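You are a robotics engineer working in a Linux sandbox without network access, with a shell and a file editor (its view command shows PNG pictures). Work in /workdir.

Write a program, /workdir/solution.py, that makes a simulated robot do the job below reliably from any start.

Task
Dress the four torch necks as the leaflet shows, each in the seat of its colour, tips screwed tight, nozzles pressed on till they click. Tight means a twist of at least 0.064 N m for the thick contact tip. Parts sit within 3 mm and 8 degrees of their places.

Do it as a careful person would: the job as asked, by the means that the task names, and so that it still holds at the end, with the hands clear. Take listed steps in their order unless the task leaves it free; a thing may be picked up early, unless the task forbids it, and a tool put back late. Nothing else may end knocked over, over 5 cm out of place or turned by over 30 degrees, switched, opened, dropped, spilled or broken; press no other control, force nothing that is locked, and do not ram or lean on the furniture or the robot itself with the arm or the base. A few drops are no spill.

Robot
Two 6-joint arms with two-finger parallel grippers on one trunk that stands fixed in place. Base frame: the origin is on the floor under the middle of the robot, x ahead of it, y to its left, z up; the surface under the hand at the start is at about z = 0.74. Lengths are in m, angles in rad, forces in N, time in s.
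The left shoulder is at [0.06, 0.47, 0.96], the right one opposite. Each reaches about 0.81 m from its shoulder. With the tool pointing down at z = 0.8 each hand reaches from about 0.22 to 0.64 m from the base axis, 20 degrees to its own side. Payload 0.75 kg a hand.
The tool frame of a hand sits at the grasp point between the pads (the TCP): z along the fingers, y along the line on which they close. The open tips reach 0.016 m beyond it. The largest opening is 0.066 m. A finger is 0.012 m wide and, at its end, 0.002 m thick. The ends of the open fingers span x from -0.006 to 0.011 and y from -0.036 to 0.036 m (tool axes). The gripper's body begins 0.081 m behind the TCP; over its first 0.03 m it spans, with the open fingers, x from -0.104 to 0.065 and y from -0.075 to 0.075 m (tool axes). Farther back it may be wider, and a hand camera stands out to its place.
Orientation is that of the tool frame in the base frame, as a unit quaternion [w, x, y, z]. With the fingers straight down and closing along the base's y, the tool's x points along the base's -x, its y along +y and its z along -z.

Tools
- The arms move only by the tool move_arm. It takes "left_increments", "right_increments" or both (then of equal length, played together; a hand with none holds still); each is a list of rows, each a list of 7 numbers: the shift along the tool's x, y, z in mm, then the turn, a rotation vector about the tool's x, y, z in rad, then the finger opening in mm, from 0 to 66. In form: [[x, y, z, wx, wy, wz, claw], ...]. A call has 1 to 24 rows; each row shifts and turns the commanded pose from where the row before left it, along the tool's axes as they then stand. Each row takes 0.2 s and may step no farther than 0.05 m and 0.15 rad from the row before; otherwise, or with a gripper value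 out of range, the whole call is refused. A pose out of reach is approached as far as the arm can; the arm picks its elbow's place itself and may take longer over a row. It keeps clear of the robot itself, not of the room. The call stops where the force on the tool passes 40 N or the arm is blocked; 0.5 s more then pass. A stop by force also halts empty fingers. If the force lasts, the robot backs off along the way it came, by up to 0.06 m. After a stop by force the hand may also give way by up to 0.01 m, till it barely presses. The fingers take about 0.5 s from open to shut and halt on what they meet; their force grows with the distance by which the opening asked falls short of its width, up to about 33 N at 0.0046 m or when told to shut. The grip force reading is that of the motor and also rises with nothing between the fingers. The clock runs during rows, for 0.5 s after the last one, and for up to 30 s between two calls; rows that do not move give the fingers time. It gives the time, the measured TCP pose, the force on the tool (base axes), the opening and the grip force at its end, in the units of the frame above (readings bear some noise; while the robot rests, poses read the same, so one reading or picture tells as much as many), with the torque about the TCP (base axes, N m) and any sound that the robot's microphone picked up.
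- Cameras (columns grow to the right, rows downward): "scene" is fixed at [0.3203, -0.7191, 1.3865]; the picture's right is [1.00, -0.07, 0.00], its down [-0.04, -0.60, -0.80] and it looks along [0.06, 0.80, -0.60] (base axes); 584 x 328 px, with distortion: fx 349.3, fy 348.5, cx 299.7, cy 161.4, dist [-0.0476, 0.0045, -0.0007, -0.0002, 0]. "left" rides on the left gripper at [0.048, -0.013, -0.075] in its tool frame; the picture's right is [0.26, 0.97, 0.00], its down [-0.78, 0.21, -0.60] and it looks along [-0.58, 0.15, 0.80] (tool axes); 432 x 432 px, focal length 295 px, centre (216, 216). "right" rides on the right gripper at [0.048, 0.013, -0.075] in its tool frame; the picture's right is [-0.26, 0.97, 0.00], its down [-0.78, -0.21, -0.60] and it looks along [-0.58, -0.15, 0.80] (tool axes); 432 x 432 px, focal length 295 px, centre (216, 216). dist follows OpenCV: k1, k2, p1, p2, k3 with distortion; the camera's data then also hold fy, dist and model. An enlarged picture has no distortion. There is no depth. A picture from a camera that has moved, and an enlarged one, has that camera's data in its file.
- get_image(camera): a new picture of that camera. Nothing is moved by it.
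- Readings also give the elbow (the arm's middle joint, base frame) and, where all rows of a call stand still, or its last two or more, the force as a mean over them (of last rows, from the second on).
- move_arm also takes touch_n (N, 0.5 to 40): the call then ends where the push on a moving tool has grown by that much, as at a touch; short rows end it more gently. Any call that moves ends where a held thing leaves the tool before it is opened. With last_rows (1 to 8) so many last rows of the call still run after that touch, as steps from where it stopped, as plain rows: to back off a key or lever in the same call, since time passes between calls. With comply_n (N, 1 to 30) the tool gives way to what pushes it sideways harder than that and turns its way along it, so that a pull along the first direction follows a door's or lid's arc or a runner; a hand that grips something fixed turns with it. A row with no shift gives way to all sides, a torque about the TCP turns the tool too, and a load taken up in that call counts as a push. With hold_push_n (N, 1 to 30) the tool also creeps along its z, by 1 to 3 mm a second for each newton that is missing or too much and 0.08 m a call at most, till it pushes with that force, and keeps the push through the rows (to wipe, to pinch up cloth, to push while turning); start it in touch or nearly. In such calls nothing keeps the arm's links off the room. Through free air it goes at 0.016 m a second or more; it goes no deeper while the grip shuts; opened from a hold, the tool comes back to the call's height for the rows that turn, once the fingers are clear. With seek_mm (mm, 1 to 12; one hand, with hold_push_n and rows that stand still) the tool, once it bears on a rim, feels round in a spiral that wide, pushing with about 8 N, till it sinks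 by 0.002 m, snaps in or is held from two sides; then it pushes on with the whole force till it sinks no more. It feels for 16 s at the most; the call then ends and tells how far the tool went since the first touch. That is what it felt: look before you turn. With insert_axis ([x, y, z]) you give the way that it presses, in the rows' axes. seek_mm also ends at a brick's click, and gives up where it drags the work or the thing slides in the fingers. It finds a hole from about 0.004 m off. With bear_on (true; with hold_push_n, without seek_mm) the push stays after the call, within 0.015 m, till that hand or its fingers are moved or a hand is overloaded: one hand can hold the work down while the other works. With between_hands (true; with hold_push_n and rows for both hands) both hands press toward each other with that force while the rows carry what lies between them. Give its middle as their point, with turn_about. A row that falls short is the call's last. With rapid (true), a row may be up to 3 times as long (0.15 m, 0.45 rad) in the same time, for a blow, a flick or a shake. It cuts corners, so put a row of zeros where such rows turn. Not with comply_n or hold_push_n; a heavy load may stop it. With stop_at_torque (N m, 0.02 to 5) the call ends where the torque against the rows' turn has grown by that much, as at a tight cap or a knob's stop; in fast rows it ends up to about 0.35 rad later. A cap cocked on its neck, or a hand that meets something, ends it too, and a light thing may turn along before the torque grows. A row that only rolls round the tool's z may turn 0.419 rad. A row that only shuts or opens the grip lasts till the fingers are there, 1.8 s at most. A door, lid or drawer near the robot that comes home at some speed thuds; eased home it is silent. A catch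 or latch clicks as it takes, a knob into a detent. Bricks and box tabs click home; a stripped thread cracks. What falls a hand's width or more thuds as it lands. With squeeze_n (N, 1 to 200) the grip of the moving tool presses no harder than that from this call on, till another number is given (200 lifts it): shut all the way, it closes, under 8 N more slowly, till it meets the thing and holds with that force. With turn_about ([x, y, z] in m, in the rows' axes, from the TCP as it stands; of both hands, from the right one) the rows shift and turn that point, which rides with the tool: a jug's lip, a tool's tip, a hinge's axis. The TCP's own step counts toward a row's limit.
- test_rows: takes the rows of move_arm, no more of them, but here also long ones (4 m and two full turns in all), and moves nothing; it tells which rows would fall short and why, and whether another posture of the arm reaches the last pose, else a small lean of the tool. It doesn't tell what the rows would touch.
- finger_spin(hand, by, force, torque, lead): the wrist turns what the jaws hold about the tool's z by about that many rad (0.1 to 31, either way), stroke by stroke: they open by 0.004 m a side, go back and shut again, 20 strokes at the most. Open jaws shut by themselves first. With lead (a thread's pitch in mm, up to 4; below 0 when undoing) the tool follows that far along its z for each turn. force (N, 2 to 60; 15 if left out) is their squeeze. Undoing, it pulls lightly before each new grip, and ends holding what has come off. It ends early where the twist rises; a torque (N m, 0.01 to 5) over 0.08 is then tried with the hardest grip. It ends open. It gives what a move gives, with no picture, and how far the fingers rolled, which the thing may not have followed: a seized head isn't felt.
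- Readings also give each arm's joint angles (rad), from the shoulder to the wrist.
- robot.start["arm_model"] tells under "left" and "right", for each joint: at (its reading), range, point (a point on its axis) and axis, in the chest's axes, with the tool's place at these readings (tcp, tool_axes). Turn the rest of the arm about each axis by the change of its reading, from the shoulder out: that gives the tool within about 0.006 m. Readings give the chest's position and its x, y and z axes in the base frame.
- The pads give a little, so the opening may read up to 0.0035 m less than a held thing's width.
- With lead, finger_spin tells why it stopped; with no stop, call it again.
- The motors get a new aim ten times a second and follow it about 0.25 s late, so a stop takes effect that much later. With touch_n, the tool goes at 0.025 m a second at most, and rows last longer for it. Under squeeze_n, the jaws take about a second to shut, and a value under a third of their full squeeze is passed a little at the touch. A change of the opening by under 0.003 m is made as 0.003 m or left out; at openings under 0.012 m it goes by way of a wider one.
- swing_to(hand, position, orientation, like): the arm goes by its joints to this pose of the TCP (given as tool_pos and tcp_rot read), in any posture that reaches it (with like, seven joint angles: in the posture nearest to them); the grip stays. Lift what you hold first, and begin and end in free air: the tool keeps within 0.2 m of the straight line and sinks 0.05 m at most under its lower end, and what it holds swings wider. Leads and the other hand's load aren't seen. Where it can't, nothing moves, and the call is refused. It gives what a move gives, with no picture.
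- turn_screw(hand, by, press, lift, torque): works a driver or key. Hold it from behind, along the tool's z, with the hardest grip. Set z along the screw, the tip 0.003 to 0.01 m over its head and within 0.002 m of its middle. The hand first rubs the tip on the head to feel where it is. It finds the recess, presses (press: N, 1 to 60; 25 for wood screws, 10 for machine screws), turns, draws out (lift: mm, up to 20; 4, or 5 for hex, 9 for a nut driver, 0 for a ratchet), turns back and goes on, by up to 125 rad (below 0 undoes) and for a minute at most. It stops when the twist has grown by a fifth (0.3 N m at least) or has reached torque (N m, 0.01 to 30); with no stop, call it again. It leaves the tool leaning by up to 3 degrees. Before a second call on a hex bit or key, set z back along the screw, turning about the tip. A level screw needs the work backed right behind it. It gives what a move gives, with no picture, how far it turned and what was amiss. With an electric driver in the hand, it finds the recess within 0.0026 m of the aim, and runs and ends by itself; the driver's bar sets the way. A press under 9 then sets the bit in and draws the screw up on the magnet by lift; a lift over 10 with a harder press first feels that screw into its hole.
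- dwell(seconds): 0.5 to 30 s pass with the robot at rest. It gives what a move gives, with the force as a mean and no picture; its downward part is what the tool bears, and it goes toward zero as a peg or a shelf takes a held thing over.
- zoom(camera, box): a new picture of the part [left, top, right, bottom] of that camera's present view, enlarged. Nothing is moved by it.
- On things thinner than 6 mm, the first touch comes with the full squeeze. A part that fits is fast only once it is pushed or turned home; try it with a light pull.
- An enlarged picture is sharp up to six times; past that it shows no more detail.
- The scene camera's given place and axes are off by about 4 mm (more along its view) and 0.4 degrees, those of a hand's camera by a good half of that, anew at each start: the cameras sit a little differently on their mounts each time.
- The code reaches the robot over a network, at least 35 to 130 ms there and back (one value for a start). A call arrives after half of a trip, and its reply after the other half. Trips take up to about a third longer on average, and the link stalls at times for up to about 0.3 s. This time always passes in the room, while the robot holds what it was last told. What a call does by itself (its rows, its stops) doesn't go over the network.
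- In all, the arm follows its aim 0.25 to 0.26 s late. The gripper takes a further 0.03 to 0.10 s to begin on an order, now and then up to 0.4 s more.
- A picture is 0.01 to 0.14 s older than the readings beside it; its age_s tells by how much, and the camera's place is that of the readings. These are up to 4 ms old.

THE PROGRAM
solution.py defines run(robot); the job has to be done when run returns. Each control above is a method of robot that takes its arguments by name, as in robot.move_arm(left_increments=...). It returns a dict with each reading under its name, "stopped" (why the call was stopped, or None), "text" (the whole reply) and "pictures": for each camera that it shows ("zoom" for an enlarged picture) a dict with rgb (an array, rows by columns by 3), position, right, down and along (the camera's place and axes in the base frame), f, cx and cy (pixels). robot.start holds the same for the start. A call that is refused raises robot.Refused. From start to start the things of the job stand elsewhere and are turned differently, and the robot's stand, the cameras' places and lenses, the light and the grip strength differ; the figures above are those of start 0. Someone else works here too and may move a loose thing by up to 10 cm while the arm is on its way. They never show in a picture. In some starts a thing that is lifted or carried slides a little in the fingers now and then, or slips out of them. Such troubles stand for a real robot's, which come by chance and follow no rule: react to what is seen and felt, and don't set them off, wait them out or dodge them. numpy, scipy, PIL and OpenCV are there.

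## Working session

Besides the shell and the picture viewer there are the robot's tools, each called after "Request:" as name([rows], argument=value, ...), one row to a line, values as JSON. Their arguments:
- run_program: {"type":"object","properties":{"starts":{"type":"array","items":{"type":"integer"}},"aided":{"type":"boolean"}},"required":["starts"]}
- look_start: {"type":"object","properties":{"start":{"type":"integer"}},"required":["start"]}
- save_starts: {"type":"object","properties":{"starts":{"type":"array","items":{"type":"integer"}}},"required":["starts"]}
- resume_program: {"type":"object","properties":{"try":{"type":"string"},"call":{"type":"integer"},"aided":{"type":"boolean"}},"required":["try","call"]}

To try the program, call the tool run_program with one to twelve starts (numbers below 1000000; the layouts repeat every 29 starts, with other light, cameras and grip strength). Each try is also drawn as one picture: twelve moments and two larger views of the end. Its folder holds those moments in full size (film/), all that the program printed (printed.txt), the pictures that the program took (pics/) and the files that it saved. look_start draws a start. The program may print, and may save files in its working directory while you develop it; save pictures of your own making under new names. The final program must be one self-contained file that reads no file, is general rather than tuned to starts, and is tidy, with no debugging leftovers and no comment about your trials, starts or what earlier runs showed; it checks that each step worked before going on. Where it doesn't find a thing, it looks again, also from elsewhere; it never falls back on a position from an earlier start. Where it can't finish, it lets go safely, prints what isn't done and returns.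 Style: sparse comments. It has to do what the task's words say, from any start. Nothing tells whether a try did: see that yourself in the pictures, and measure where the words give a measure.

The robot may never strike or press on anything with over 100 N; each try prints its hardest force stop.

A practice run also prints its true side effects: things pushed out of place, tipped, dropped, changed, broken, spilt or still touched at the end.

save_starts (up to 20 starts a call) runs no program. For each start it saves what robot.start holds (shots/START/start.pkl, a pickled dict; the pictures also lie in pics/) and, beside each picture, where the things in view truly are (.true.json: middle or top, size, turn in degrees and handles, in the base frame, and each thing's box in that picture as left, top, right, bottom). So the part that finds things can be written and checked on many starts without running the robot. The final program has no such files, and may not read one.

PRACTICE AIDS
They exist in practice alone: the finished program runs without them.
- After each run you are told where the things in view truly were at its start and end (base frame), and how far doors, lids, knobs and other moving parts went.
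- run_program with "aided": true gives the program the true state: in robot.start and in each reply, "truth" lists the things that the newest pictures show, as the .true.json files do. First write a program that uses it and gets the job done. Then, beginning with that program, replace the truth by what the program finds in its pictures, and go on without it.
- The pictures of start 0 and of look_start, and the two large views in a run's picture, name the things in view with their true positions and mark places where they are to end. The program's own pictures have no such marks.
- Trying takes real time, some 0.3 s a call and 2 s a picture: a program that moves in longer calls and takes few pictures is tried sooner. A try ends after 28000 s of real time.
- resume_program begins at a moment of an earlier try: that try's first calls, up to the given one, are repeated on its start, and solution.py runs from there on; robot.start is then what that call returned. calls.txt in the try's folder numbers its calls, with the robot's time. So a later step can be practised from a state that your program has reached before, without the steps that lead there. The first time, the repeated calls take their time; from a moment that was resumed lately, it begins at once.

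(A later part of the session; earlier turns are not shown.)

```bash
cd /workdir && ls && wc -l src/*.py && cat mk r1.py && cat src/kin.py src/view.py
```

```text
__pycache__
ba.pkl
ba.py
ba2.py
cal.py
cal2.py
d007.pkl
e1.py
e10.py
e11.py
e12.py
e13.py
e14.py
e15.py
e16.py
e17.py
e18.py
e19.py
e2.py
e20.py
e21.py
e3.py
e4.py
e5.py
e6.py
e7.py
e8.py
e9.py
fing.py
leaf.pkl
lg.py
lib.py
m.py
mk
mont.py
off.py
pics
plot.py
r1.py
rect.py
runs
shots
solution.py
src
src_old1
src_old2
start0
t1.py
t10.py
t11.py
t12.py
t13.py
t14.py
t15.py
t2.py
t20.py
t21.py
t22.py
t23.py
t24.py
t25.py
t26.py
t27.py
t28.py
t29.py
t3.py
t30.py
t4.py
t5.py
t6.py
t7.py
t8.py
t9.py
v
x1.py
x2.py
x3.py
   233 src/arm.py
    68 src/bench.py
   128 src/dev.py
   181 src/find.py
   265 src/job.py
   151 src/kin.py
   119 src/parts.py
   229 src/plan.py
   178 src/shapes.py
   318 src/skills.py
   184 src/view.py
   111 src/world.py
  2165 total
#!/bin/bash
cd /workdir
S=""; for m in kin view shapes world arm bench parts find plan skills job; do [ -f src/$m.py ] && S="$S src/$m.py"; done
cat $S src/dev.py > lib.py
cat lib.py "$@" > solution.py; python -m py_compile solution.py

def run(robot):
    job = Job(robot); job.get_bearings()
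    job.persist(job.clear_corners); job.persist(job.next_neck); job.persist(job.next_part, RING, NECK)
    job.park(); print('cpu', time.process_time(), 'calls', len(LOG))
import collections
import copy
import functools

import numpy as np
import cv2
from scipy.optimize import linear_sum_assignment
from scipy.spatial import ConvexHull
from scipy.spatial.transform import Rotation

HANDS = ("left", "right")
SIGN = {"left": np.array([-1, 1, 1, -1, 1, -1.0]), "right": np.ones(6)}
SHOULDER = {"left": np.array([0.06, 0.47, 0.96]), "right": np.array([0.06, -0.47, 0.96])}
Q_LOW = np.array([-3.05, -1.81, 0.04, -3.05, -1.83, -3.05])
Q_HIGH = np.array([3.05, 1.22, 3.10, 3.05, 2.19, 3.05])
ELBOW_X, UPPER, FORE, HAND = 0.0595, 0.3, 0.3, 0.1998
EX, EY, EZ = np.eye(3)


def unit(v):
    return np.asarray(v, float) / np.linalg.norm(v, axis=-1, keepdims=True)


def rot(v):
    return cv2.Rodrigues(np.asarray(v, float))[0]


def turn(a, i, j):
    R = np.zeros(np.shape(a) + (3, 3))
    R[..., i, i] = R[..., j, j] = np.cos(a)
    R[..., j, i] = np.sin(a)
    R[..., i, j] = -R[..., j, i]
    R[..., 3 - i - j, 3 - i - j] = 1
    return R


def rx(a):
    return turn(a, 1, 2)


def ry(a):
    return turn(a, 2, 0)


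def rz(a):
    return turn(a, 0, 1)


def rotvec(R):
    return Rotation.from_matrix(R).as_rotvec()


def wrap(a, period=2 * np.pi):
    return (a + period / 2) % period - period / 2


def pose(R=np.eye(3), p=(0, 0, 0)):
    T = np.zeros(np.broadcast_shapes(np.shape(R)[:-2], np.shape(p)[:-1]) + (4, 4))
    T[..., :3, :3], T[..., :3, 3], T[..., 3, 3] = R, p, 1
    return T


def inv(T):
    R = np.swapaxes(T[..., :3, :3], -1, -2)
    return pose(R, -(R @ T[..., :3, 3:])[..., 0])


def apply(T, X):
    X = np.asarray(X, float)
    p = T[..., :3, 3]
    return X @ np.swapaxes(T[..., :3, :3], -1, -2) + (p if X.ndim == 1 else p[..., None, :])


def shifted(T, d):
    return pose(T[..., :3, :3], T[..., :3, 3] + d)


def backed(T, d):
    return shifted(T, -d * T[..., :3, 2])


def nudged(T, x):
    """T turned about its own origin by x[3:] and shifted by x[:3], in the outer axes."""
    return pose(rot(x[3:6]) @ T[:3, :3], T[:3, 3] + x[:3])


def offset(A, B):
    """The nudge that takes pose A to pose B."""
    R = B[..., :3, :3] @ np.swapaxes(A[..., :3, :3], -1, -2)
    return np.concatenate([B[..., :3, 3] - A[..., :3, 3], rotvec(R)], -1)


def chain(hand, q):
    """Elbow, wrist, the axes of the six joints and the tool's pose."""
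    q = np.moveaxis(np.asarray(q, float), -1, 0)
    base = rz(q[0])
    elbow = SHOULDER[hand] + base @ ry(q[1]) @ (ELBOW_X, 0, UPPER)
    fore = base @ ry(q[1] + q[2])
    wrist = elbow + fore[..., 2] * FORE
    rolled = fore @ rz(q[3])
    R = rolled @ ry(q[4]) @ rz(q[5])
    axes = base[..., 2], base[..., 1], base[..., 1], fore[..., 2], rolled[..., 1], R[..., 2]
    return elbow, wrist, axes, pose(R, wrist + R[..., 2] * HAND)


def fk(hand, q):
    return chain(hand, q)[3]


def jacobian(hand, q, point=(0, 0, 0)):
    """How a point of the tool moves with each joint."""
    elbow, wrist, axes, T = chain(hand, q)
    return np.cross(axes, apply(T, point) - np.array([SHOULDER[hand]] * 2 + [elbow] + [wrist] * 3)).T


def gravity_torques(hand, q):
    elbow, wrist, axes, T = chain(hand, q)
    upper, fore, tool = elbow - SHOULDER[hand], wrist - elbow, T[..., :3, :3] @ (-0.008, 0, 0.09)
    moments = {4: 0.75 * tool, 2: 0.75 * tool + 1.175 * fore, 1: 0.75 * tool + 1.175 * fore + 2.03 * upper}
    out = np.zeros(np.shape(q))
    for j, m in moments.items():
        out[..., j] = 9.81 * (m[..., 0] * axes[j][..., 1] - m[..., 1] * axes[j][..., 0])
    return out


def ik(hand, T, flip):
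    """Joints for a tool pose, with the wrist bent one way (flip = 1) or the other (-1); NaN beyond the arm's length."""
    w = T[..., :3, 3] - T[..., :3, 2] * HAND - SHOULDER[hand]
    a, lean = np.hypot(ELBOW_X, UPPER), np.arctan2(ELBOW_X, UPPER)
    c = ((w ** 2).sum(-1) - a * a - FORE ** 2) / (2 * a * FORE)
    bend = np.arccos(np.where(np.abs(c) < 1, c, np.nan))
    q0, q2 = np.arctan2(w[..., 1], w[..., 0]), bend + lean
    q1 = np.arctan2(np.hypot(w[..., 0], w[..., 1]), w[..., 2]) - np.arctan2(FORE * np.sin(bend), a + FORE * np.cos(bend)) - lean
    W = ry(-q1 - q2) @ rz(-q0) @ T[..., :3, :3]
    return np.stack([q0, q1, q2, np.arctan2(flip * W[..., 1, 2], flip * W[..., 0, 2]), flip * np.arccos(np.clip(W[..., 2, 2], -1, 1)),
                     np.arctan2(flip * W[..., 2, 1], -flip * W[..., 2, 0])], -1)


def ease(q):
    """From 0 at a joint limit or a singular posture to 1 well away from them; -1 out of reach."""
    parts = [np.abs(q[..., 4]) / 0.5, (q[..., 2] - 0.42) / 0.45, np.minimum(q - Q_LOW, Q_HIGH - q).min(-1) / 0.4]
    return np.nan_to_num(np.minimum(np.min(parts, 0), 1), nan=-1)


def aim(azimuth, tilt, roll=0.0):
    """Tool axes: fingers down, leaned by tilt toward the azimuth, then rolled about their own length."""
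    return rz(azimuth) @ ry(np.pi - tilt) @ rz(roll)


def combinations(*values):
    return [g.ravel() for g in np.meshgrid(*values, indexing="ij")]


BRIGHT, DARK, COLOURED, ANY, WARM = range(5)


class View:
    """A picture with its lens; T is the camera's pose, blocked marks pixels that show the own fingers."""

    def __init__(self, pic, gain=None):
        raw = np.asarray(pic["rgb"], np.float32)
        self.gain = self.grey_gain(raw) if gain is None else gain
        self.rgb = raw * self.gain
        self.h, self.w = raw.shape[:2]
        self.f = np.array([pic["f"], pic.get("fy", pic["f"])], float)
        self.c = np.array([pic["cx"], pic["cy"]], float)
        self.dist = np.asarray(pic["dist"], float) if pic.get("dist") is not None else None
        axes = np.column_stack([pic["right"], pic["down"], pic["along"]])
        self.T = self.given = pose(Rotation.from_matrix(axes).as_matrix(), pic["position"])
        self.blocked = np.zeros((self.h, self.w), np.uint8)

    @staticmethod
    def grey_gain(raw):
        px = raw[::3, ::3].reshape(-1, 3)
        px = px[(px.min(1) > 70) & (px.max(1) < 245) & (np.ptp(px, axis=1) < 0.25 * px.max(1))]
        if len(px) < 200:
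            return np.ones(3, np.float32)
        return (1 / np.median(px / px.mean(1, keepdims=True), axis=0)).astype(np.float32)

    def project(self, X, T=None):
        T = self.T if T is None else T
        P = (np.asarray(X, float) - T[:3, 3]) @ T[:3, :3]
        xy = P[..., :2] / np.maximum(P[..., 2:], 1e-3)
        if self.dist is not None:
            k1, k2, p1, p2, k3 = self.dist
            x, y = np.clip(xy[..., 0], -2, 2), np.clip(xy[..., 1], -2, 2)
            r2 = x * x + y * y
            g = 1 + r2 * (k1 + r2 * (k2 + r2 * k3))
            xy = np.stack([x * g + 2 * p1 * x * y + p2 * (r2 + 2 * x * x),
                           y * g + p1 * (r2 + 2 * y * y) + 2 * p2 * x * y], -1)
        return xy * self.f + self.c

    def rays(self, uv):
        uv = np.asarray(uv, float)
        xy = (uv - self.c) / self.f
        if self.dist is not None:
            xy = cv2.undistortPoints(xy.reshape(-1, 1, 2), np.eye(3), self.dist).reshape(uv.shape)
        return np.concatenate([xy, np.ones_like(xy[..., :1])], -1) @ self.T[:3, :3].T

    def on_plane(self, uv, z):
        d = self.rays(uv)
        return self.T[:3, 3] + d * (z - self.T[2, 3]) / np.minimum(d[..., 2:], -1e-3)

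    def depth(self, X):
        return (np.asarray(X) - self.T[:3, 3]) @ self.T[:3, 2]

    def sample(self, img, uv, border=cv2.BORDER_REPLICATE):
        m = np.clip(uv - 0.5, -1e4, 1e4).astype(np.float32).reshape(len(uv), -1, 2)
        out = cv2.remap(img, m, None, cv2.INTER_LINEAR, borderMode=border)
        return out.reshape(uv.shape[:-1] + img.shape[2:])

    def covered(self, solids):
        """Marks the blocked pixels and those that show one of these convex solids."""
        mask = self.blocked.copy()
        for X in solids:
            X = np.vstack([X, np.linspace(X, X.mean(0), 4).reshape(-1, 3)])
            X = X[self.depth(X) > 0.004]
            if len(X) > 2:
                hull = cv2.convexHull(np.clip(self.project(X), -2e4, 2e4).astype(np.int32))
                cv2.fillConvexPoly(mask, hull, 1)
                cv2.polylines(mask, [hull], True, 1, int(self.f[0] / 60) + 1)
        return mask

    def free(self, uv, masked=True):
        u, v = uv[..., 0], uv[..., 1]
        inside = (u > 2) & (v > 2) & (u < self.w - 2) & (v < self.h - 2)
        if not masked:
            return inside
        return inside & (self.blocked[np.clip(v, 0, self.h - 1).astype(int), np.clip(u, 0, self.w - 1).astype(int)] == 0)

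    def find_edges(self, E, reach, T=None, masked=True):
        """Looks across each model edge point for the picture's edge: indices, places, normals."""
        X, tangent, out, kind = E[:, :3], E[:, 3:6], E[:, 6:9], E[:, 9]
        uv = self.project(X, T)
        along = self.project(X + 1e-4 * tangent, T) - uv
        along /= np.linalg.norm(along, axis=1, keepdims=True) + 1e-12
        normal = np.column_stack([along[:, 1], -along[:, 0]])
        normal *= np.where(((self.project(X + 1e-4 * out, T) - uv) * normal).sum(1) < 0, -1, 1)[:, None]
        idx = np.flatnonzero(self.free(uv, masked))
        if not len(idx):
            return idx, np.zeros((0, 2)), np.zeros((0, 2))
        uv, along, normal, kind = uv[idx], along[idx], normal[idx], kind[idx, None]
        s = np.arange(-np.ceil(reach) - 2.5, np.ceil(reach) + 2.6, 0.5)
        grid = (uv[:, None, None] + s[None, :, None, None] * normal[:, None, None]
                + np.array([-1.2, 0, 1.2])[None, None, :, None] * along[:, None, None])
        p = self.sample(self.rgb, grid).mean(2)
        p = np.concatenate([p, np.ptp(p, axis=2, keepdims=True)], 2)
        g = (p[:, :-4] + p[:, 1:-3] - p[:, 3:-1] - p[:, 4:]) / 3
        s = s[2:-2]
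        lum = g[..., :3].mean(2)
        g = np.select([kind == BRIGHT, kind == DARK, kind == COLOURED, kind == WARM],
                      [lum, -lum, g[..., 3], g[..., 0] - g[..., 2]], np.sqrt((g[..., :3] ** 2).mean(2)))
        peak = (g[:, 1:-1] >= g[:, :-2]) & (g[:, 1:-1] > g[:, 2:])
        score = peak * np.sqrt(np.maximum(g[:, 1:-1], 0)) * np.exp(-0.5 * (s[1:-1] / reach) ** 2)
        k = score.argmax(1) + 1
        rows = np.arange(len(k))
        a, b, c = g[rows, k - 1], g[rows, k], g[rows, k + 1]
        found = uv + (s[k] + 0.25 * (a - c) / np.minimum(a - 2 * b + c, -1e-6))[:, None] * normal
        ok = (score.max(1) > 0) & (b > 3.5) & self.free(found, masked)
        return idx[ok], found[ok], normal[ok]


def edge_rows(X, tangent, out, kind):
    E = np.empty((len(X), 10))
    E[:, :3], E[:, 3:6], E[:, 6:9], E[:, 9] = X, tangent, out, kind
    return E


def moved(T, E):
    R = T[:3, :3].T
    return np.column_stack([apply(T, E[:, :3]), E[:, 3:6] @ R, E[:, 6:9] @ R, E[:, 9]])


def line_edge(a, b, out, kind, n):
    a, b = np.asarray(a, float), np.asarray(b, float)
    return edge_rows(a + np.outer((np.arange(n) + 0.8) / (n + 0.6), b - a), unit(b - a), out, kind)


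def circle_edge(centre, r, kind, n, way=1):
    a = (np.arange(n) + 0.5) * 2 * np.pi / n
    e = np.column_stack([np.cos(a), np.sin(a), 0 * a])
    return edge_rows(centre + r * e, np.cross(EZ, e), way * e, kind)


def rect_edge(centre, hx, hy, kind, nx, ny):
    c = np.asarray(centre, float)
    return np.vstack([line_edge(c + (s * hx, -hy, 0), c + (s * hx, hy, 0), s * EX, kind, ny) for s in (-1, 1)]
                     + [line_edge(c + (-hx, s * hy, 0), c + (hx, s * hy, 0), s * EY, kind, nx) for s in (-1, 1)])


def box_outline(lo, hi, eye, kind, counts, foot=True):
    """The outline of an axis-parallel box as seen from eye."""
    ends, out = np.array([lo, hi], float), []
    facing = np.array([eye < ends[0], eye > ends[1]])
    for k in range(3):
        i, j = (k + 1) % 3, (k + 2) % 3
        for si in (0, 1):
            for sj in (0, 1):
                if facing[si, i] != facing[sj, j]:
                    a, b, n = np.zeros(3), np.zeros(3), np.zeros(3)
                    a[[i, j, k]] = ends[si, i], ends[sj, j], ends[0, k]
                    b[[i, j, k]] = ends[si, i], ends[sj, j], ends[1, k]
                    n[[i, j]] = 2 * si - 1, 2 * sj - 1
                    if foot or n[2] >= 0:
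                        out.append(line_edge(a, b, n, kind, counts[k]))
    return np.vstack(out) if out else np.zeros((0, 10))


def behind_box(X, eye, lo, hi):
    d = X - eye
    d = np.where(np.abs(d) < 1e-9, 1e-9, d)
    t = np.sort(np.stack([(np.add(lo, 5e-4) - eye) / d, (np.subtract(hi, 5e-4) - eye) / d]), axis=0)
    return np.maximum(t[0].max(-1), 0) < np.minimum(t[1].min(-1), 1)


def behind_post(X, eye, xy, r, z0, z1):
    d = X - eye
    dz = np.where(np.abs(d[..., 2]) < 1e-9, 1e-9, d[..., 2])
    ta, tb = (z0 - eye[2]) / dz, (z1 - eye[2]) / dz
    lo, hi = np.maximum(np.minimum(ta, tb), 0), np.minimum(np.maximum(ta, tb), 1)
    e = np.asarray(xy) - eye[:2]
    t = np.clip(d[..., :2] @ e / np.maximum((d[..., :2] ** 2).sum(-1), 1e-12), lo, np.maximum(lo, hi))
    return (lo < hi) & (np.linalg.norm(t[..., None] * d[..., :2] - e, axis=-1) < r)


def solve(residuals, x, sigma, x0, scale, steps=4, plain=False):
    """Robust Gauss-Newton with a Gaussian prior; gives x, the residuals and the information."""
    x, sigma = np.array(x, float), np.asarray(sigma, float)
    for _ in range(steps):
        r = residuals(x)
        J = np.column_stack([(residuals(x + 1e-6 * e) - r) / 1e-6 for e in np.eye(len(x))])
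        w = np.ones(len(r)) / scale ** 2 / (1 if plain else (1 + (r / scale) ** 2) ** 2)
        H = J.T @ (J * w[:, None])
        x -= np.linalg.solve(H + np.diag(sigma ** -2), J.T @ (w * r) + (x - x0) / sigma ** 2)
    return x, residuals(x), H
```

```bash
cd /workdir && cat src/shapes.py src/world.py src/arm.py
```

```text
# The world frame has the base's heights, its origin under the middle of the rail and y along the rail.
TABLE = 0.74
RAIL_TOP = 0.7715
RAIL = np.array([(-0.035, -0.145, TABLE), (0.035, 0.145, RAIL_TOP)])
TIP_REST = np.array([(-0.1289, -0.0949, TABLE), (-0.1011, 0.0949, 0.7516)])
HOLDER = np.array([(-0.1997, 0.2176, TABLE), (0.0797, 0.2725, 0.7628)])
RAIL_LUGS = np.array([(-0.012, -0.167, TABLE), (0.012, 0.167, 0.749)])
NEIGHBOURS = [np.array([(-0.3, -1, TABLE), (0.6, -0.44, 0.88)]), np.array([(-0.3, 0.46, TABLE), (0.6, 1, 0.85)])]
WORK_AREA = np.array([(-0.279, -0.357), (0.29, 0.42)])
LEAFLET_WIDTH = 0.42
POCKETS = np.array([(0.07 * i - 0.165, 0.245, 0.7436) for i in range(4)])
SEATS = np.array([(0, 0.072 * (1.5 - i), RAIL_TOP) for i in range(4)])
LABELS = SEATS + (-0.0254, 0, 0.0006)
FOOT = 0.0197


def fixture_edges(eye):
    E = [box_outline(*TIP_REST, eye, COLOURED, (6, 24, 3)), box_outline(*HOLDER, eye, DARK, (24, 6, 3), False),
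         rect_edge((0, 0, RAIL_TOP), *RAIL[1, :2], ANY, 8, 20)]
    for i in range(4):
        E += [rect_edge(LABELS[i], 0.0076, 0.0201, DARK, 3, 7), rect_edge(LABELS[i], 0.0057, 0.0182, BRIGHT, 3, 7),
              rect_edge(SEATS[i], 0.0075, 0.0097, DARK, 4, 4),
              circle_edge(np.array((-0.115, 0.048 * (1.5 - i), TIP_REST[1, 2])), 0.004, DARK, 10)]
    return np.vstack(E)


class Shape:
    """A body of revolution about z, with the origin at its lower end. Sizes are given in mm.

    profile: corners (r, z, look of the face that follows), round the section with the body on the left;
    posts: cylinders (r, z0, z1) that enclose it; marks: circles (r, z, outward r, outward z, look) on its faces.
    """

    def __init__(self, name, profile, posts, marks=()):
        self.name = name
        self.corners = 1e-3 * np.array([p[:2] for p in profile], float)
        self.looks = [p[2] for p in profile]
        self.posts = 1e-3 * np.array(posts, float)
        self.marks = marks
        self.radius, self.length = self.corners.max(0)
        d = np.roll(self.corners, -1, 0) - self.corners
        self.normals = np.column_stack([d[:, 1], -d[:, 0]]) / np.linalg.norm(d, axis=1)[:, None]
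        section = np.zeros((int(self.length * 1e4) + 12, int(self.radius * 1e4) + 12), np.uint8)
        cv2.fillPoly(section, [np.round(self.corners * 1e4 + (0, 5)).astype(np.int32)], 1)
        self.section = cv2.erode(section, np.ones((5, 5), np.uint8))
        self.shell = np.vstack([circle_edge(z * EZ, r, 0, 12)[:, :3] for r, z0, z1 in self.posts
                                for z in np.linspace(z0, z1, int((z1 - z0) / 0.009) + 2)])

    def distance(self, P):
        rho, z = np.hypot(P[..., 0], P[..., 1]), P[..., 2]
        out = np.inf
        for r, z0, z1 in self.posts:
            a, b = rho - r, np.maximum(z0 - z, z - z1)
            out = np.minimum(out, np.hypot(np.maximum(a, 0), np.maximum(b, 0)) + np.minimum(np.maximum(a, b), 0))
        return out

    def covers(self, T, X, eye):
        P, e = apply(inv(T), X), apply(inv(T), eye)
        return np.any([behind_post(P, e, (0, 0), r + 0.0006, z0, z1) for r, z0, z1 in self.posts], 0)

    def hides(self, X, eye):
        d = eye - X
        steps = np.arange(0.001, np.hypot(self.length, 2 * self.radius), 0.001)
        P = X[:, None] + steps[:, None] * (d / np.linalg.norm(d, axis=1)[:, None])[:, None]
        rows = np.clip(P[..., 2] * 1e4 + 5, 0, len(self.section) - 1).astype(int)
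        cols = np.minimum(np.hypot(P[..., 0], P[..., 1]) * 1e4, self.section.shape[1] - 1).astype(int)
        return self.section[rows, cols].any(1)

    def edges(self, eye, pitch):
        """The outline and the marks as seen from eye, in the body's frame."""
        E, far, side = [np.zeros((0, 10))], max(np.hypot(eye[0], eye[1]), 1e-6), np.arctan2(eye[1], eye[0])

        def ring(r, z, out, look):
            C = circle_edge(z * EZ, r, look, max(8, int(2 * np.pi * r / pitch)))
            radial = C[:, 6:9].copy()
            C[:, 6:9] = out[0] * radial + out[1] * EZ
            return C, lambda n: ((n[0] * radial + n[1] * EZ) * (eye - C[:, :3])).sum(1) > 0

        for k, ((r, z), n, look) in enumerate(zip(self.corners, self.normals, self.looks)):
            (r1, z1), before = self.corners[(k + 1) % len(self.corners)], self.normals[k - 1]
            if look is not None and n[0] > 0.5 and z1 - z > 0.003:
                c = (r - (eye[2] - z) * n[1] / n[0]) / far
                for a in (side - np.arccos(c), side + np.arccos(c)) if abs(c) < 0.97 else ():
                    e = rz(a)[:, 0]
                    E.append(line_edge(r * e + z * EZ, r1 * e + z1 * EZ, e, look, int((z1 - z) / pitch) + 1))
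            if look is not None and r > 0.002 and before[0] * n[1] - before[1] * n[0] > 0.3:
                C, facing = ring(r, z, before + n, look)
                E.append(C[facing(before) != facing(n)])
        for r, z, dr, dz, look in self.marks:
            C, facing = ring(1e-3 * r, 1e-3 * z, (dr, dz), look)
            E.append(C[facing((abs(dz), abs(dr)))])
        E = np.vstack(E)
        return E[~self.hides(E[:, :3], eye)]


NECK = Shape("neck", [(0, 0, None), (7, 0, None), (7, 19.9, None), (14, 19.9, ANY), (14, 26.9, ANY), (12, 29, ANY),
                      (12, 79, None), (14, 79, ANY), (14, 85, ANY), (10.5, 85, WARM), (10.5, 110.5, WARM),
                      (9, 112, WARM), (6.72, 112, WARM), (6.72, 133, WARM), (5.7, 134, WARM), (0, 134, None)],
             [(11, 0, 20), (14, 20, 28), (12, 28, 79), (14, 79, 85), (10.5, 85, 112), (6.8, 112, 134)],
             [(10.5, 85.1, 0, -1, WARM), (5.7, 134, 1, 0, ANY), (4.8, 134, -1, 0, ANY), (14, 26.9, 1, 0, ANY),
              (12, 29.1, 0, -1, COLOURED)])
RING = Shape("ring", [(11.8, 0, WARM), (14.5, 0, WARM), (15, 0.5, WARM), (15, 9.5, WARM), (14.5, 10, WARM),
                      (11.8, 10, None), (11, 9.2, WARM), (11, 0.8, WARM)], [(15, 0, 10)])
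DIFFUSER = Shape("diffuser", [(8, 0, ANY), (9.7, 0, ANY), (10.1, 0.4, ANY), (10.1, 18.7, BRIGHT), (9.7, 19.1, BRIGHT),
                              (8, 19.1, None), (7.2, 18.3, BRIGHT), (7.2, 0.8, None)], [(10.1, 0, 19)],
                 [(10.1, 18.75, 1, 0, BRIGHT), (7.4, 18.5, -1, 0, BRIGHT)])
TIP = Shape("tip", [(0, 0, None), (3.15, 0, WARM), (4, 1.6, None), (3.7, 2.2, WARM), (3.7, 8.5, None), (6, 8.5, WARM),
                    (6, 26.7, WARM), (3.5, 34.5, WARM), (0, 34.5, None)], [(4, 0, 8.5), (6, 8.5, 28), (5, 28, 34.5)])
NOZZLE = Shape("nozzle", [(11.7, 0, None), (13.8, 0, ANY), (13.8, 45.5, WARM), (10, 67.4, WARM), (7.5, 67.4, None),
                          (10.9, 45.5, None), (10.9, 0.8, None)], [(13.8, 0, 52), (12.3, 52, 67.4)],
               [(13.8, 45.5, 0, -1, WARM)])


# A finger's cross-sections in the tool frame: z, the range of x, the range of y beyond half the opening.
FINGER = 1e-3 * np.array([(16, -1.6, 8.4, 0, 2.2), (-20, -14, 17, 3.4, 18.5), (-38, -25, 27, 5.2, 27), (-52, -29, 30, 6.5, 28),
                          (-70, -21, 21, 7, 28)])
# Boxes of the right gripper's body: slide, camera, bracket, wrist.
BODY = 1e-3 * np.array([[(-25, -76, -100), (25, 76, -70)], [(25, 0, -92), (62, 27, -68)],
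                        [(-105, -26, -130), (-25, 26, -81)], [(-36, -32, -215), (28, 32, -100)]])


def finger_corners(opening, side, sections=FINGER):
    return np.array([(x, side * (opening / 2 + y), z) for z, x0, x1, y0, y1 in sections for x in (x0, x1) for y in (y0, y1)])


def finger_edges(opening):
    E = []
    for s in (-1, 1):
        a, b, c, d, e = 1e-3 * np.array([(8, 0, 16.1), (-1.2, 0, 16.1), (-21.1, 5.4, -40), (8.9, 3.4, 14), (16, 17.5, -20)]) \
            * (1, s, 1) + (0, s * opening / 2, 0)
        E += [line_edge(a, b, (0, -s, 1), DARK, 8), line_edge(b, c, (-1, -s, 0), DARK, 24),
              line_edge(d, e, (1, 0.3 * s, 0.5), DARK, 18)]
    return np.vstack(E)


def grid(*ranges):
    """Points on the faces of a box, given as (from, to, largest step) for each axis."""
    axes = [np.linspace(a, b, int(np.ceil(abs(b - a) / step)) + 1) for a, b, step in ranges]
    P = np.stack(np.meshgrid(*axes, indexing="ij"), -1)
    skin = np.ones(P.shape[:3], bool)
    skin[1:-1, 1:-1, 1:-1] = False
    return P[skin]


def finger_shell():
    P = []
    for z in 1e-3 * np.array([16, 13, 9, 5, 0, -6, -13, -20, -28, -36, -44, -52, -61]):
        x0, x1, y0, y1 = (np.interp(-z, -FINGER[:, 0], FINGER[:, k]) for k in (1, 2, 3, 4))
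        x0, x1 = min(x0, -0.004), max(x1, 0.011)
        step = 0.0052 if z > -0.001 else 0.011
        xs, ys = np.linspace(x0, x1, int((x1 - x0) / step) + 2), np.linspace(y0, y1, int((y1 - y0) / step) + 2)
        P += [(x, y, z) for x in xs for y in ys if x in (x0, x1) or y in (y0, y1)]
    return np.array(P)


FINGER_SHELL = finger_shell()
FINGER_PLANES = ConvexHull(finger_corners(0, 1)).equations
BODY_SHELL = np.vstack([grid(*[(a, b, 0.024 if lo[2] < -0.2 else 0.014) for a, b in zip(lo, hi)]) for lo, hi in BODY])


def gripper_shell(hand, opening):
    """Points on the gripper in the tool frame, and the room that each is to keep."""
    finger = FINGER_SHELL + opening / 2 * EY
    P = np.vstack([finger, finger * (1, -1, 1), BODY_SHELL * (1, 1 if hand == "right" else -1, 1)])
    return P, np.clip(0.03 * (0.016 - P[:, 2]), 0, 0.003)


def behind_fingers(X, eye, opening, margin=0.0006):
    hidden = np.zeros(len(X), bool)
    for side in (-1, 1):
        a, b = (P * (1, side, 1) - opening / 2 * EY for P in (eye, X))
        start = FINGER_PLANES[:, :3] @ a + FINGER_PLANES[:, 3] - margin
        slope = (b - a) @ FINGER_PLANES[:, :3].T
        t = -start / np.where(np.abs(slope) < 1e-12, 1e-12, slope)
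        hidden |= np.where(slope < 0, t, 0).max(1) < np.where(slope >= 0, t, 1).min(1)
    return hidden


class Setback(Exception):
    """A move or a check has failed; the job goes on from what can then be seen."""


class Station:
    """A seat or a pocket; T is the pose of a neck that stands in it."""

    def __init__(self, place, is_seat):
        self.T, self.is_seat, self.colour = pose(p=place), is_seat, None

    def __repr__(self):
        return f"the {self.colour} seat" if self.is_seat else "the holder"


class Thing:
    """A part: T is its pose in the world, or in the tool frame while it is held."""

    def __init__(self, shape, T, station=None):
        self.shape, self.T, self.station = shape, T, station
        self.colour, self.home, self.clicked, self.proud = None, False, False, 0
        self.turn_known = shape not in (NECK, TIP)

    def __repr__(self):
        return f"{self.colour or ''} {self.shape.name}".strip()

    @property
    def middle(self):
        return apply(self.T, self.shape.length / 2 * EZ)

    @property
    def upright(self):
        return abs(self.T[2, 2]) > 0.8


def box_distance(X, lo, hi):
    d = np.maximum(lo - X, X - hi)
    return np.sqrt((np.maximum(d, 0) ** 2).sum(-1)) + np.minimum(d.max(-1), 0)


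def corners(lo, hi):
    return np.column_stack(combinations(*zip(lo, hi)))


class Leaflet:
    """A wedge whose front leans back from the y axis of T, between two values of y."""

    def __init__(self, T, lo, hi, slope=1.05, height=0.27):
        self.T, self.span = T, (lo, hi)
        run = height / np.tan(slope)
        self.corners = apply(T, [(x, y, z) for y in self.span for x, z in ((0, 0), (run, height), (2 * run, 0))])
        self.planes = ConvexHull(self.corners).equations

    def distance(self, X):
        return (X @ self.planes[:, :3].T + self.planes[:, 3]).max(-1)


class World:
    def __init__(self):
        self.boxes = [RAIL, RAIL_LUGS, TIP_REST, HOLDER] + NEIGHBOURS
        self.leaflet = Leaflet(pose(p=(0.085, 0, TABLE)), -0.5, 0.6)
        self.seats = [Station(p - FOOT * EZ, True) for p in SEATS]
        self.pockets = [Station(p, False) for p in POCKETS]
        self.things = [Thing(NECK, s.T, s) for s in self.pockets]
        self.give = 0

    def stack(self, station):
        return [t for t in self.things if t.station is station]

    def loose(self, shape=None):
        return [t for t in self.things if t.station is None and shape in (None, t.shape)]

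    def missing(self, shape):
        return len(self.seats) - sum(t.shape is shape for t in self.things)

    def gaps(self, X, skip=(), floor=TABLE, within=0.035):
        """The distance of each point from the floor and all things; exact up to within. Loose things yield by give."""
        flat = np.reshape(X, (-1, 3))
        out = np.minimum(flat[:, 2] - floor, within)
        i = np.flatnonzero(flat[:, 0] > self.leaflet.corners[:, 0].min() - within)
        out[i] = np.minimum(out[i], self.leaflet.distance(flat[i]))
        low = np.flatnonzero(flat[:, 2] < 0.92 + within)
        P, d = flat[low], out[low]
        x, y, z = P.T.copy()

        def near(lo, hi):
            return np.flatnonzero((z < hi[2] + within) & (y > lo[1] - within) & (y < hi[1] + within)
                                  & (x > lo[0] - within) & (x < hi[0] + within))
        for lo, hi in self.boxes:
            i = near(lo, hi)
            d[i] = np.minimum(d[i], box_distance(P[i], lo, hi))
        for t in self.things:
            if t not in skip:
                ends = np.array([t.T[:3, 3], t.T[:3, 3] + t.shape.length * t.T[:3, 2]])
                i = near(ends.min(0) - t.shape.radius, ends.max(0) + t.shape.radius)
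                if len(i):
                    d[i] = np.minimum(d[i], t.shape.distance((P[i] - t.T[:3, 3]) @ t.T[:3, :3]) + self.give * (t.station is None))
        out[low] = d
        return out.reshape(np.shape(X)[:-1])

    def hidden(self, X, eye, skip=()):
        out = behind_box(X, eye, *RAIL) | behind_box(X, eye, *HOLDER) | behind_box(X, eye, *TIP_REST)
        if not len(X):
            return out
        centre = X.mean(0)
        ray, size = unit(centre - eye), np.linalg.norm(X - centre, axis=1).max()
        for t in self.things:
            if t not in skip and np.linalg.norm(np.cross(t.middle - eye, ray)) < size + t.shape.length:
                out |= t.shape.covers(t.T, X, eye)
        return out


class Link:
    """The robot and its newest readings."""

    def __init__(self, robot):
        self.robot, self.now = robot, robot.start

    def call(self, name, **args):
        reply = getattr(self.robot, name)(**args)
        if "clock" in reply:
            self.now = reply
        return reply


class Arm:
    """One arm. Joint vectors are readings; poses are true ones in the world frame, by way of the calibration."""

    # Spread of the errors: joint offsets, base pose, tool pose, sag of shoulder, elbow and wrist.
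    SPREAD = np.array([.02, .01, .01, .06, .03, .06, .04, .04, .004, .008, .008, .1,
                       .001, .001, .001, .003, .003, .003, .0003, .001, .001])
    SLACK = np.radians([0.28, 0.72, 0.4, 0.15, 0.15, 0.2])
    DEAD = np.radians([0.02, 0.03, 0.04, 0.12, 0.12, 0.3])
    TRUST = np.array([0.7, 0.65, 0.6, 0.4, 0.4, 0.4])
    STIFFNESS = np.array([110, 250, 220, 80, 95, 30])
    DROOP = np.radians([0, 0.7, -0.1, 0.3, 0, 0])

    def __init__(self, link, hand):
        self.link, self.hand = link, hand
        self.origin, self.errors, self.sights = np.eye(4), np.zeros(len(self.SPREAD)), []
        self.lens = View(link.now["pictures"][hand])
        self.mount = self.given_mount = inv(self.read_pose()) @ self.lens.given
        self.claw, self.held, self.width, self.clicks = 66.0, None, 0, 0
        self.rest = ik(hand, pose(aim(0, 0), SHOULDER[hand] + (0.22, 0, 0.09)), 1)
        self.resync()

    def reading(self, name):
        return self.link.now[f"{self.hand}_{name}"]

    def read_pose(self):
        return pose(Rotation.from_quat(np.roll(self.reading("tcp_rot"), -1)).as_matrix(), self.reading("tool_pos"))

    def joints_at(self, T):
        rough = np.delete(self.reading("joint angles"), 2) * SIGN[self.hand]
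        q = ik(self.hand, T, np.copysign(1, rough[4]))
        return q if np.abs(q - rough).max() < 0.03 else rough

    @property
    def q(self):
        return self.joints_at(self.read_pose())

    @property
    def T(self):
        return self.model(self.q)

    @property
    def shoulder(self):
        return apply(self.origin, SHOULDER[self.hand] + self.errors[6:9])

    def resync(self, lead=0):
        """Infers the commanded joints from the readings and from how far each command leads its joint."""
        self.droop = self.DROOP.copy()
        self.cmd = self.q - self.droop + lead

    def base(self, x):
        s = SHOULDER[self.hand]
        return self.origin @ nudged(pose(p=s), x[6:12]) @ pose(p=-s)

    def bend(self, q, x):
        return x[:6] + gravity_torques(self.hand, q) * (0, x[18], x[19], 0, x[20], 0)

    def model(self, q, x=None):
        x = self.errors if x is None else x
        return self.base(x) @ fk(self.hand, q + self.bend(q, x)) @ nudged(np.eye(4), x[12:18])

    def reach(self, T, flip=None):
        """The readings at which the tool is truly at T. Without flip, the wrist stays as near as it can to where it is."""
        x = self.errors
        if flip is None:
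            both = [self.reach(T, f) for f in (1, -1)]
            return both[int(np.abs(both[1] - self.q).sum() < np.abs(both[0] - self.q).sum())]
        q = ik(self.hand, inv(self.base(x)) @ T @ inv(nudged(np.eye(4), x[12:18])), flip)
        return q - self.bend(q, x)

    def add_sight(self, view, information):
        """Takes in a view whose pose was fitted to the fixtures."""
        floor = np.diag([3e-4] * 3 + [1e-3] * 3) ** 2
        weight = np.linalg.cholesky(np.linalg.inv(np.linalg.inv(information + 1e-3 * np.eye(6)) + floor)).T
        self.sights.append((view.q, view.T, weight))
        self.fit_errors()

    def fit_errors(self):
        qs, cameras, weights = map(np.array, zip(*self.sights))

        def residuals(x):
            return (weights @ offset(cameras, self.model(qs, x) @ self.mount)[..., None]).ravel() / 2.5
        self.errors = solve(residuals, self.errors, self.SPREAD * 2.5, 0, 1, 4, len(qs) < 4)[0]

    def picture(self, box=None):
        if box is None:
            view = self.lens = View(self.link.call("get_image", camera=self.hand)["pictures"][self.hand])
        else:
            view = View(self.link.call("zoom", camera=self.hand, box=box)["pictures"]["zoom"], self.lens.gain)
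        view.q = self.joints_at(view.given @ inv(self.given_mount))
        view.opening, view.arm, view.T = self.reading("opening"), self, self.mount
        view.blocked = view.covered([finger_corners(view.opening, side, FINGER[:4]) for side in (-1, 1)])
        view.T = self.model(view.q) @ self.mount
        return view

    def close_up(self, X, size):
        """An enlarged picture of a patch of the given size around X."""
        lens, camera = self.lens, self.T @ self.mount
        half = np.clip(size / 2 * lens.f[0] / apply(inv(camera), X)[2], lens.w / 12, lens.w / 2 - 1)
        centre = np.clip(lens.project(X, camera), half, lens.w - half)
        return self.picture([*map(float, centre - half), *map(float, centre + half)])

    def fit_mount(self, views):
        """Places the camera on the hand by the edges of the own fingers."""
        x = np.zeros(6)
        for reach in (12, 8, 5, 3, 2):
            found = []
            for v in views:
                E = finger_edges(v.opening)
                i, uv, n = v.find_edges(E, reach, nudged(self.given_mount, x), False)
                found.append((v, E[i, :3], uv, n))

            def residuals(y):
                T = nudged(self.given_mount, y)
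                return np.concatenate([((v.project(X, T) - uv) * n).sum(1) for v, X, uv, n in found])
            x, r, _ = solve(residuals, x, [0.0015] * 3 + [0.003] * 3, 0, max(0.5, reach / 3), 2)
        self.mount = nudged(self.given_mount, x)
        return np.mean(np.abs(r) < 0.6)

    @property
    def slipped(self):
        return self.held is not None and self.reading("opening") < self.width - 0.003

    def send(self, path, **options):
        """Plays a list of commanded joint vectors; tells whether a stop that was asked for has ended it."""
        poses = fk(self.hand, [self.cmd] + list(path))
        steps = inv(poses[:-1]) @ poses[1:]
        rows = np.column_stack([1e3 * steps[:, :3, 3], rotvec(steps[:, :3, :3]), np.full(len(steps), self.claw)]).tolist()
        for i in range(0, len(rows), 24):
            reply = self.link.call("move_arm", **{f"{self.hand}_increments": rows[i:i + 24]}, **options)
            self.clicks += any(line.startswith("heard") and ("snap" in line or "click" in line) for line in reply["text"].splitlines())
            self.cmd = path[min(i + 24, len(rows)) - 1]
            if reply["stopped"]:
                self.cmd, self.droop = self.q, self.DROOP.copy()
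                if "stop_at_torque" in options:
                    return True
                raise Setback(reply["stopped"])
            if self.slipped:
                raise Setback(f"the {self.held} has slipped")
        return False

    def follow(self, targets, step=0.045, force=None, point=(0, 0, 0), **options):
        """Leads the joints through these readings, with their friction allowed for.

        In touch with something, force is what a point of the tool is to exert at the end.
        """
        path, last, start = [], self.cmd, self.q
        at = start
        for q in targets:
            move = np.where(np.abs(q - at) > self.DEAD, q - at, 0)
            at, lead = at + move, self.SLACK * np.sign(move)
            goal = at - self.droop + lead
            if force is not None:
                goal += (force @ self.base(self.errors)[:3, :3]) @ jacobian(self.hand, at, point) / self.STIFFNESS
            path += list(between(self.hand, last, goal, step, 0.14))
            last = goal
        stopped = self.send(path + [last], **options)
        if not stopped and force is None:
            seen = self.cmd - self.q + self.droop
            slid = (self.q - start) * np.sign(lead) > self.DEAD
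            held = np.clip(seen, -self.SLACK, self.SLACK) - seen
            if np.abs(np.diff([start] + list(targets), axis=0)).sum(0).max() > 0.3:
                self.resync(lead)
            else:
                self.droop += np.where(slid, self.TRUST * (lead - seen), held)
        return stopped

    def glide(self, T, step=0.02, **options):
        """Moves the tool to T along a straight line."""
        A, targets = self.T, [self.q]
        d = offset(A, T)
        n = int(max(np.linalg.norm(d[:3]) / step, np.linalg.norm(d[3:]) / 0.12)) + 1
        for i in range(1, n + 1):
            both = [self.reach(nudged(A, d * i / n), flip) for flip in (1, -1)]
            targets.append(min(both, key=lambda q: np.abs(q - targets[-1]).sum()))
        if np.isnan(targets).any():
            raise Setback("out of reach")
        self.follow(targets[1:], 1.5 * step, **options)

    def rates(self, point):
        return self.base(self.errors)[:3, :3] @ jacobian(self.hand, self.q, point)

    def home_in(self, point, goal, within, weights=np.eye(3), tries=6):
        """Brings a point of the tool to goal, with as few joints moved as will do."""
        for _ in range(tries):
            e, J = weights @ (goal - apply(self.T, point)), weights @ self.rates(point)
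            if np.linalg.norm(e) < within:
                break
            moves = [np.linalg.pinv(J * (*use, 0, 0, 0), 0.02) @ e for use in np.ndindex(2, 2, 2)][1:]
            self.follow([self.q + min(moves, key=lambda m: ((J @ m - e) ** 2).sum() + (np.abs(m) > 1e-9).sum() * 1e-7)])

    def sink(self, point, mouth, depth):
        """Lowers a point of the tool through mouth by the shoulder alone, so that the other joints' friction adds no error."""
        rate = self.rates(point)[:, 1]
        way = rate / -rate[2]
        self.home_in(point, mouth - 0.004 * way, 0.0004, np.eye(3) + np.outer(way + 0.3 * EZ, EZ))
        for extra in (0, 0.002):
            left = apply(self.T, point)[2] - mouth[2] + depth
            if left > 0.001:
                self.follow([self.q + (left + extra) / -rate[2] * np.eye(6)[1]], 0.006, np.zeros(3))

    def grip(self, opening, squeeze=200):
        self.claw = float(np.clip(1e3 * opening, 0, 66))
        self.send([self.cmd] * 2, squeeze_n=squeeze)
        return self.reading("opening")


def between(hand, a, b, step, angle):
    """Joint vectors from a to b whose tool poses are at most a step and an angle apart."""
    n = 1
    while True:
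        path = np.linspace(a, b, n + 1)
        poses = fk(hand, path)
        d = offset(poses[:-1], poses[1:])
        over = max(np.linalg.norm(d[:, :3], axis=1).max() / step, np.linalg.norm(d[:, 3:], axis=1).max() / angle,
                   np.abs(path[1] - path[0]).max() / (1.5 * angle))
        if over <= 1:
            return path[1:]
        n = max(n + 1, int(n * over))
```

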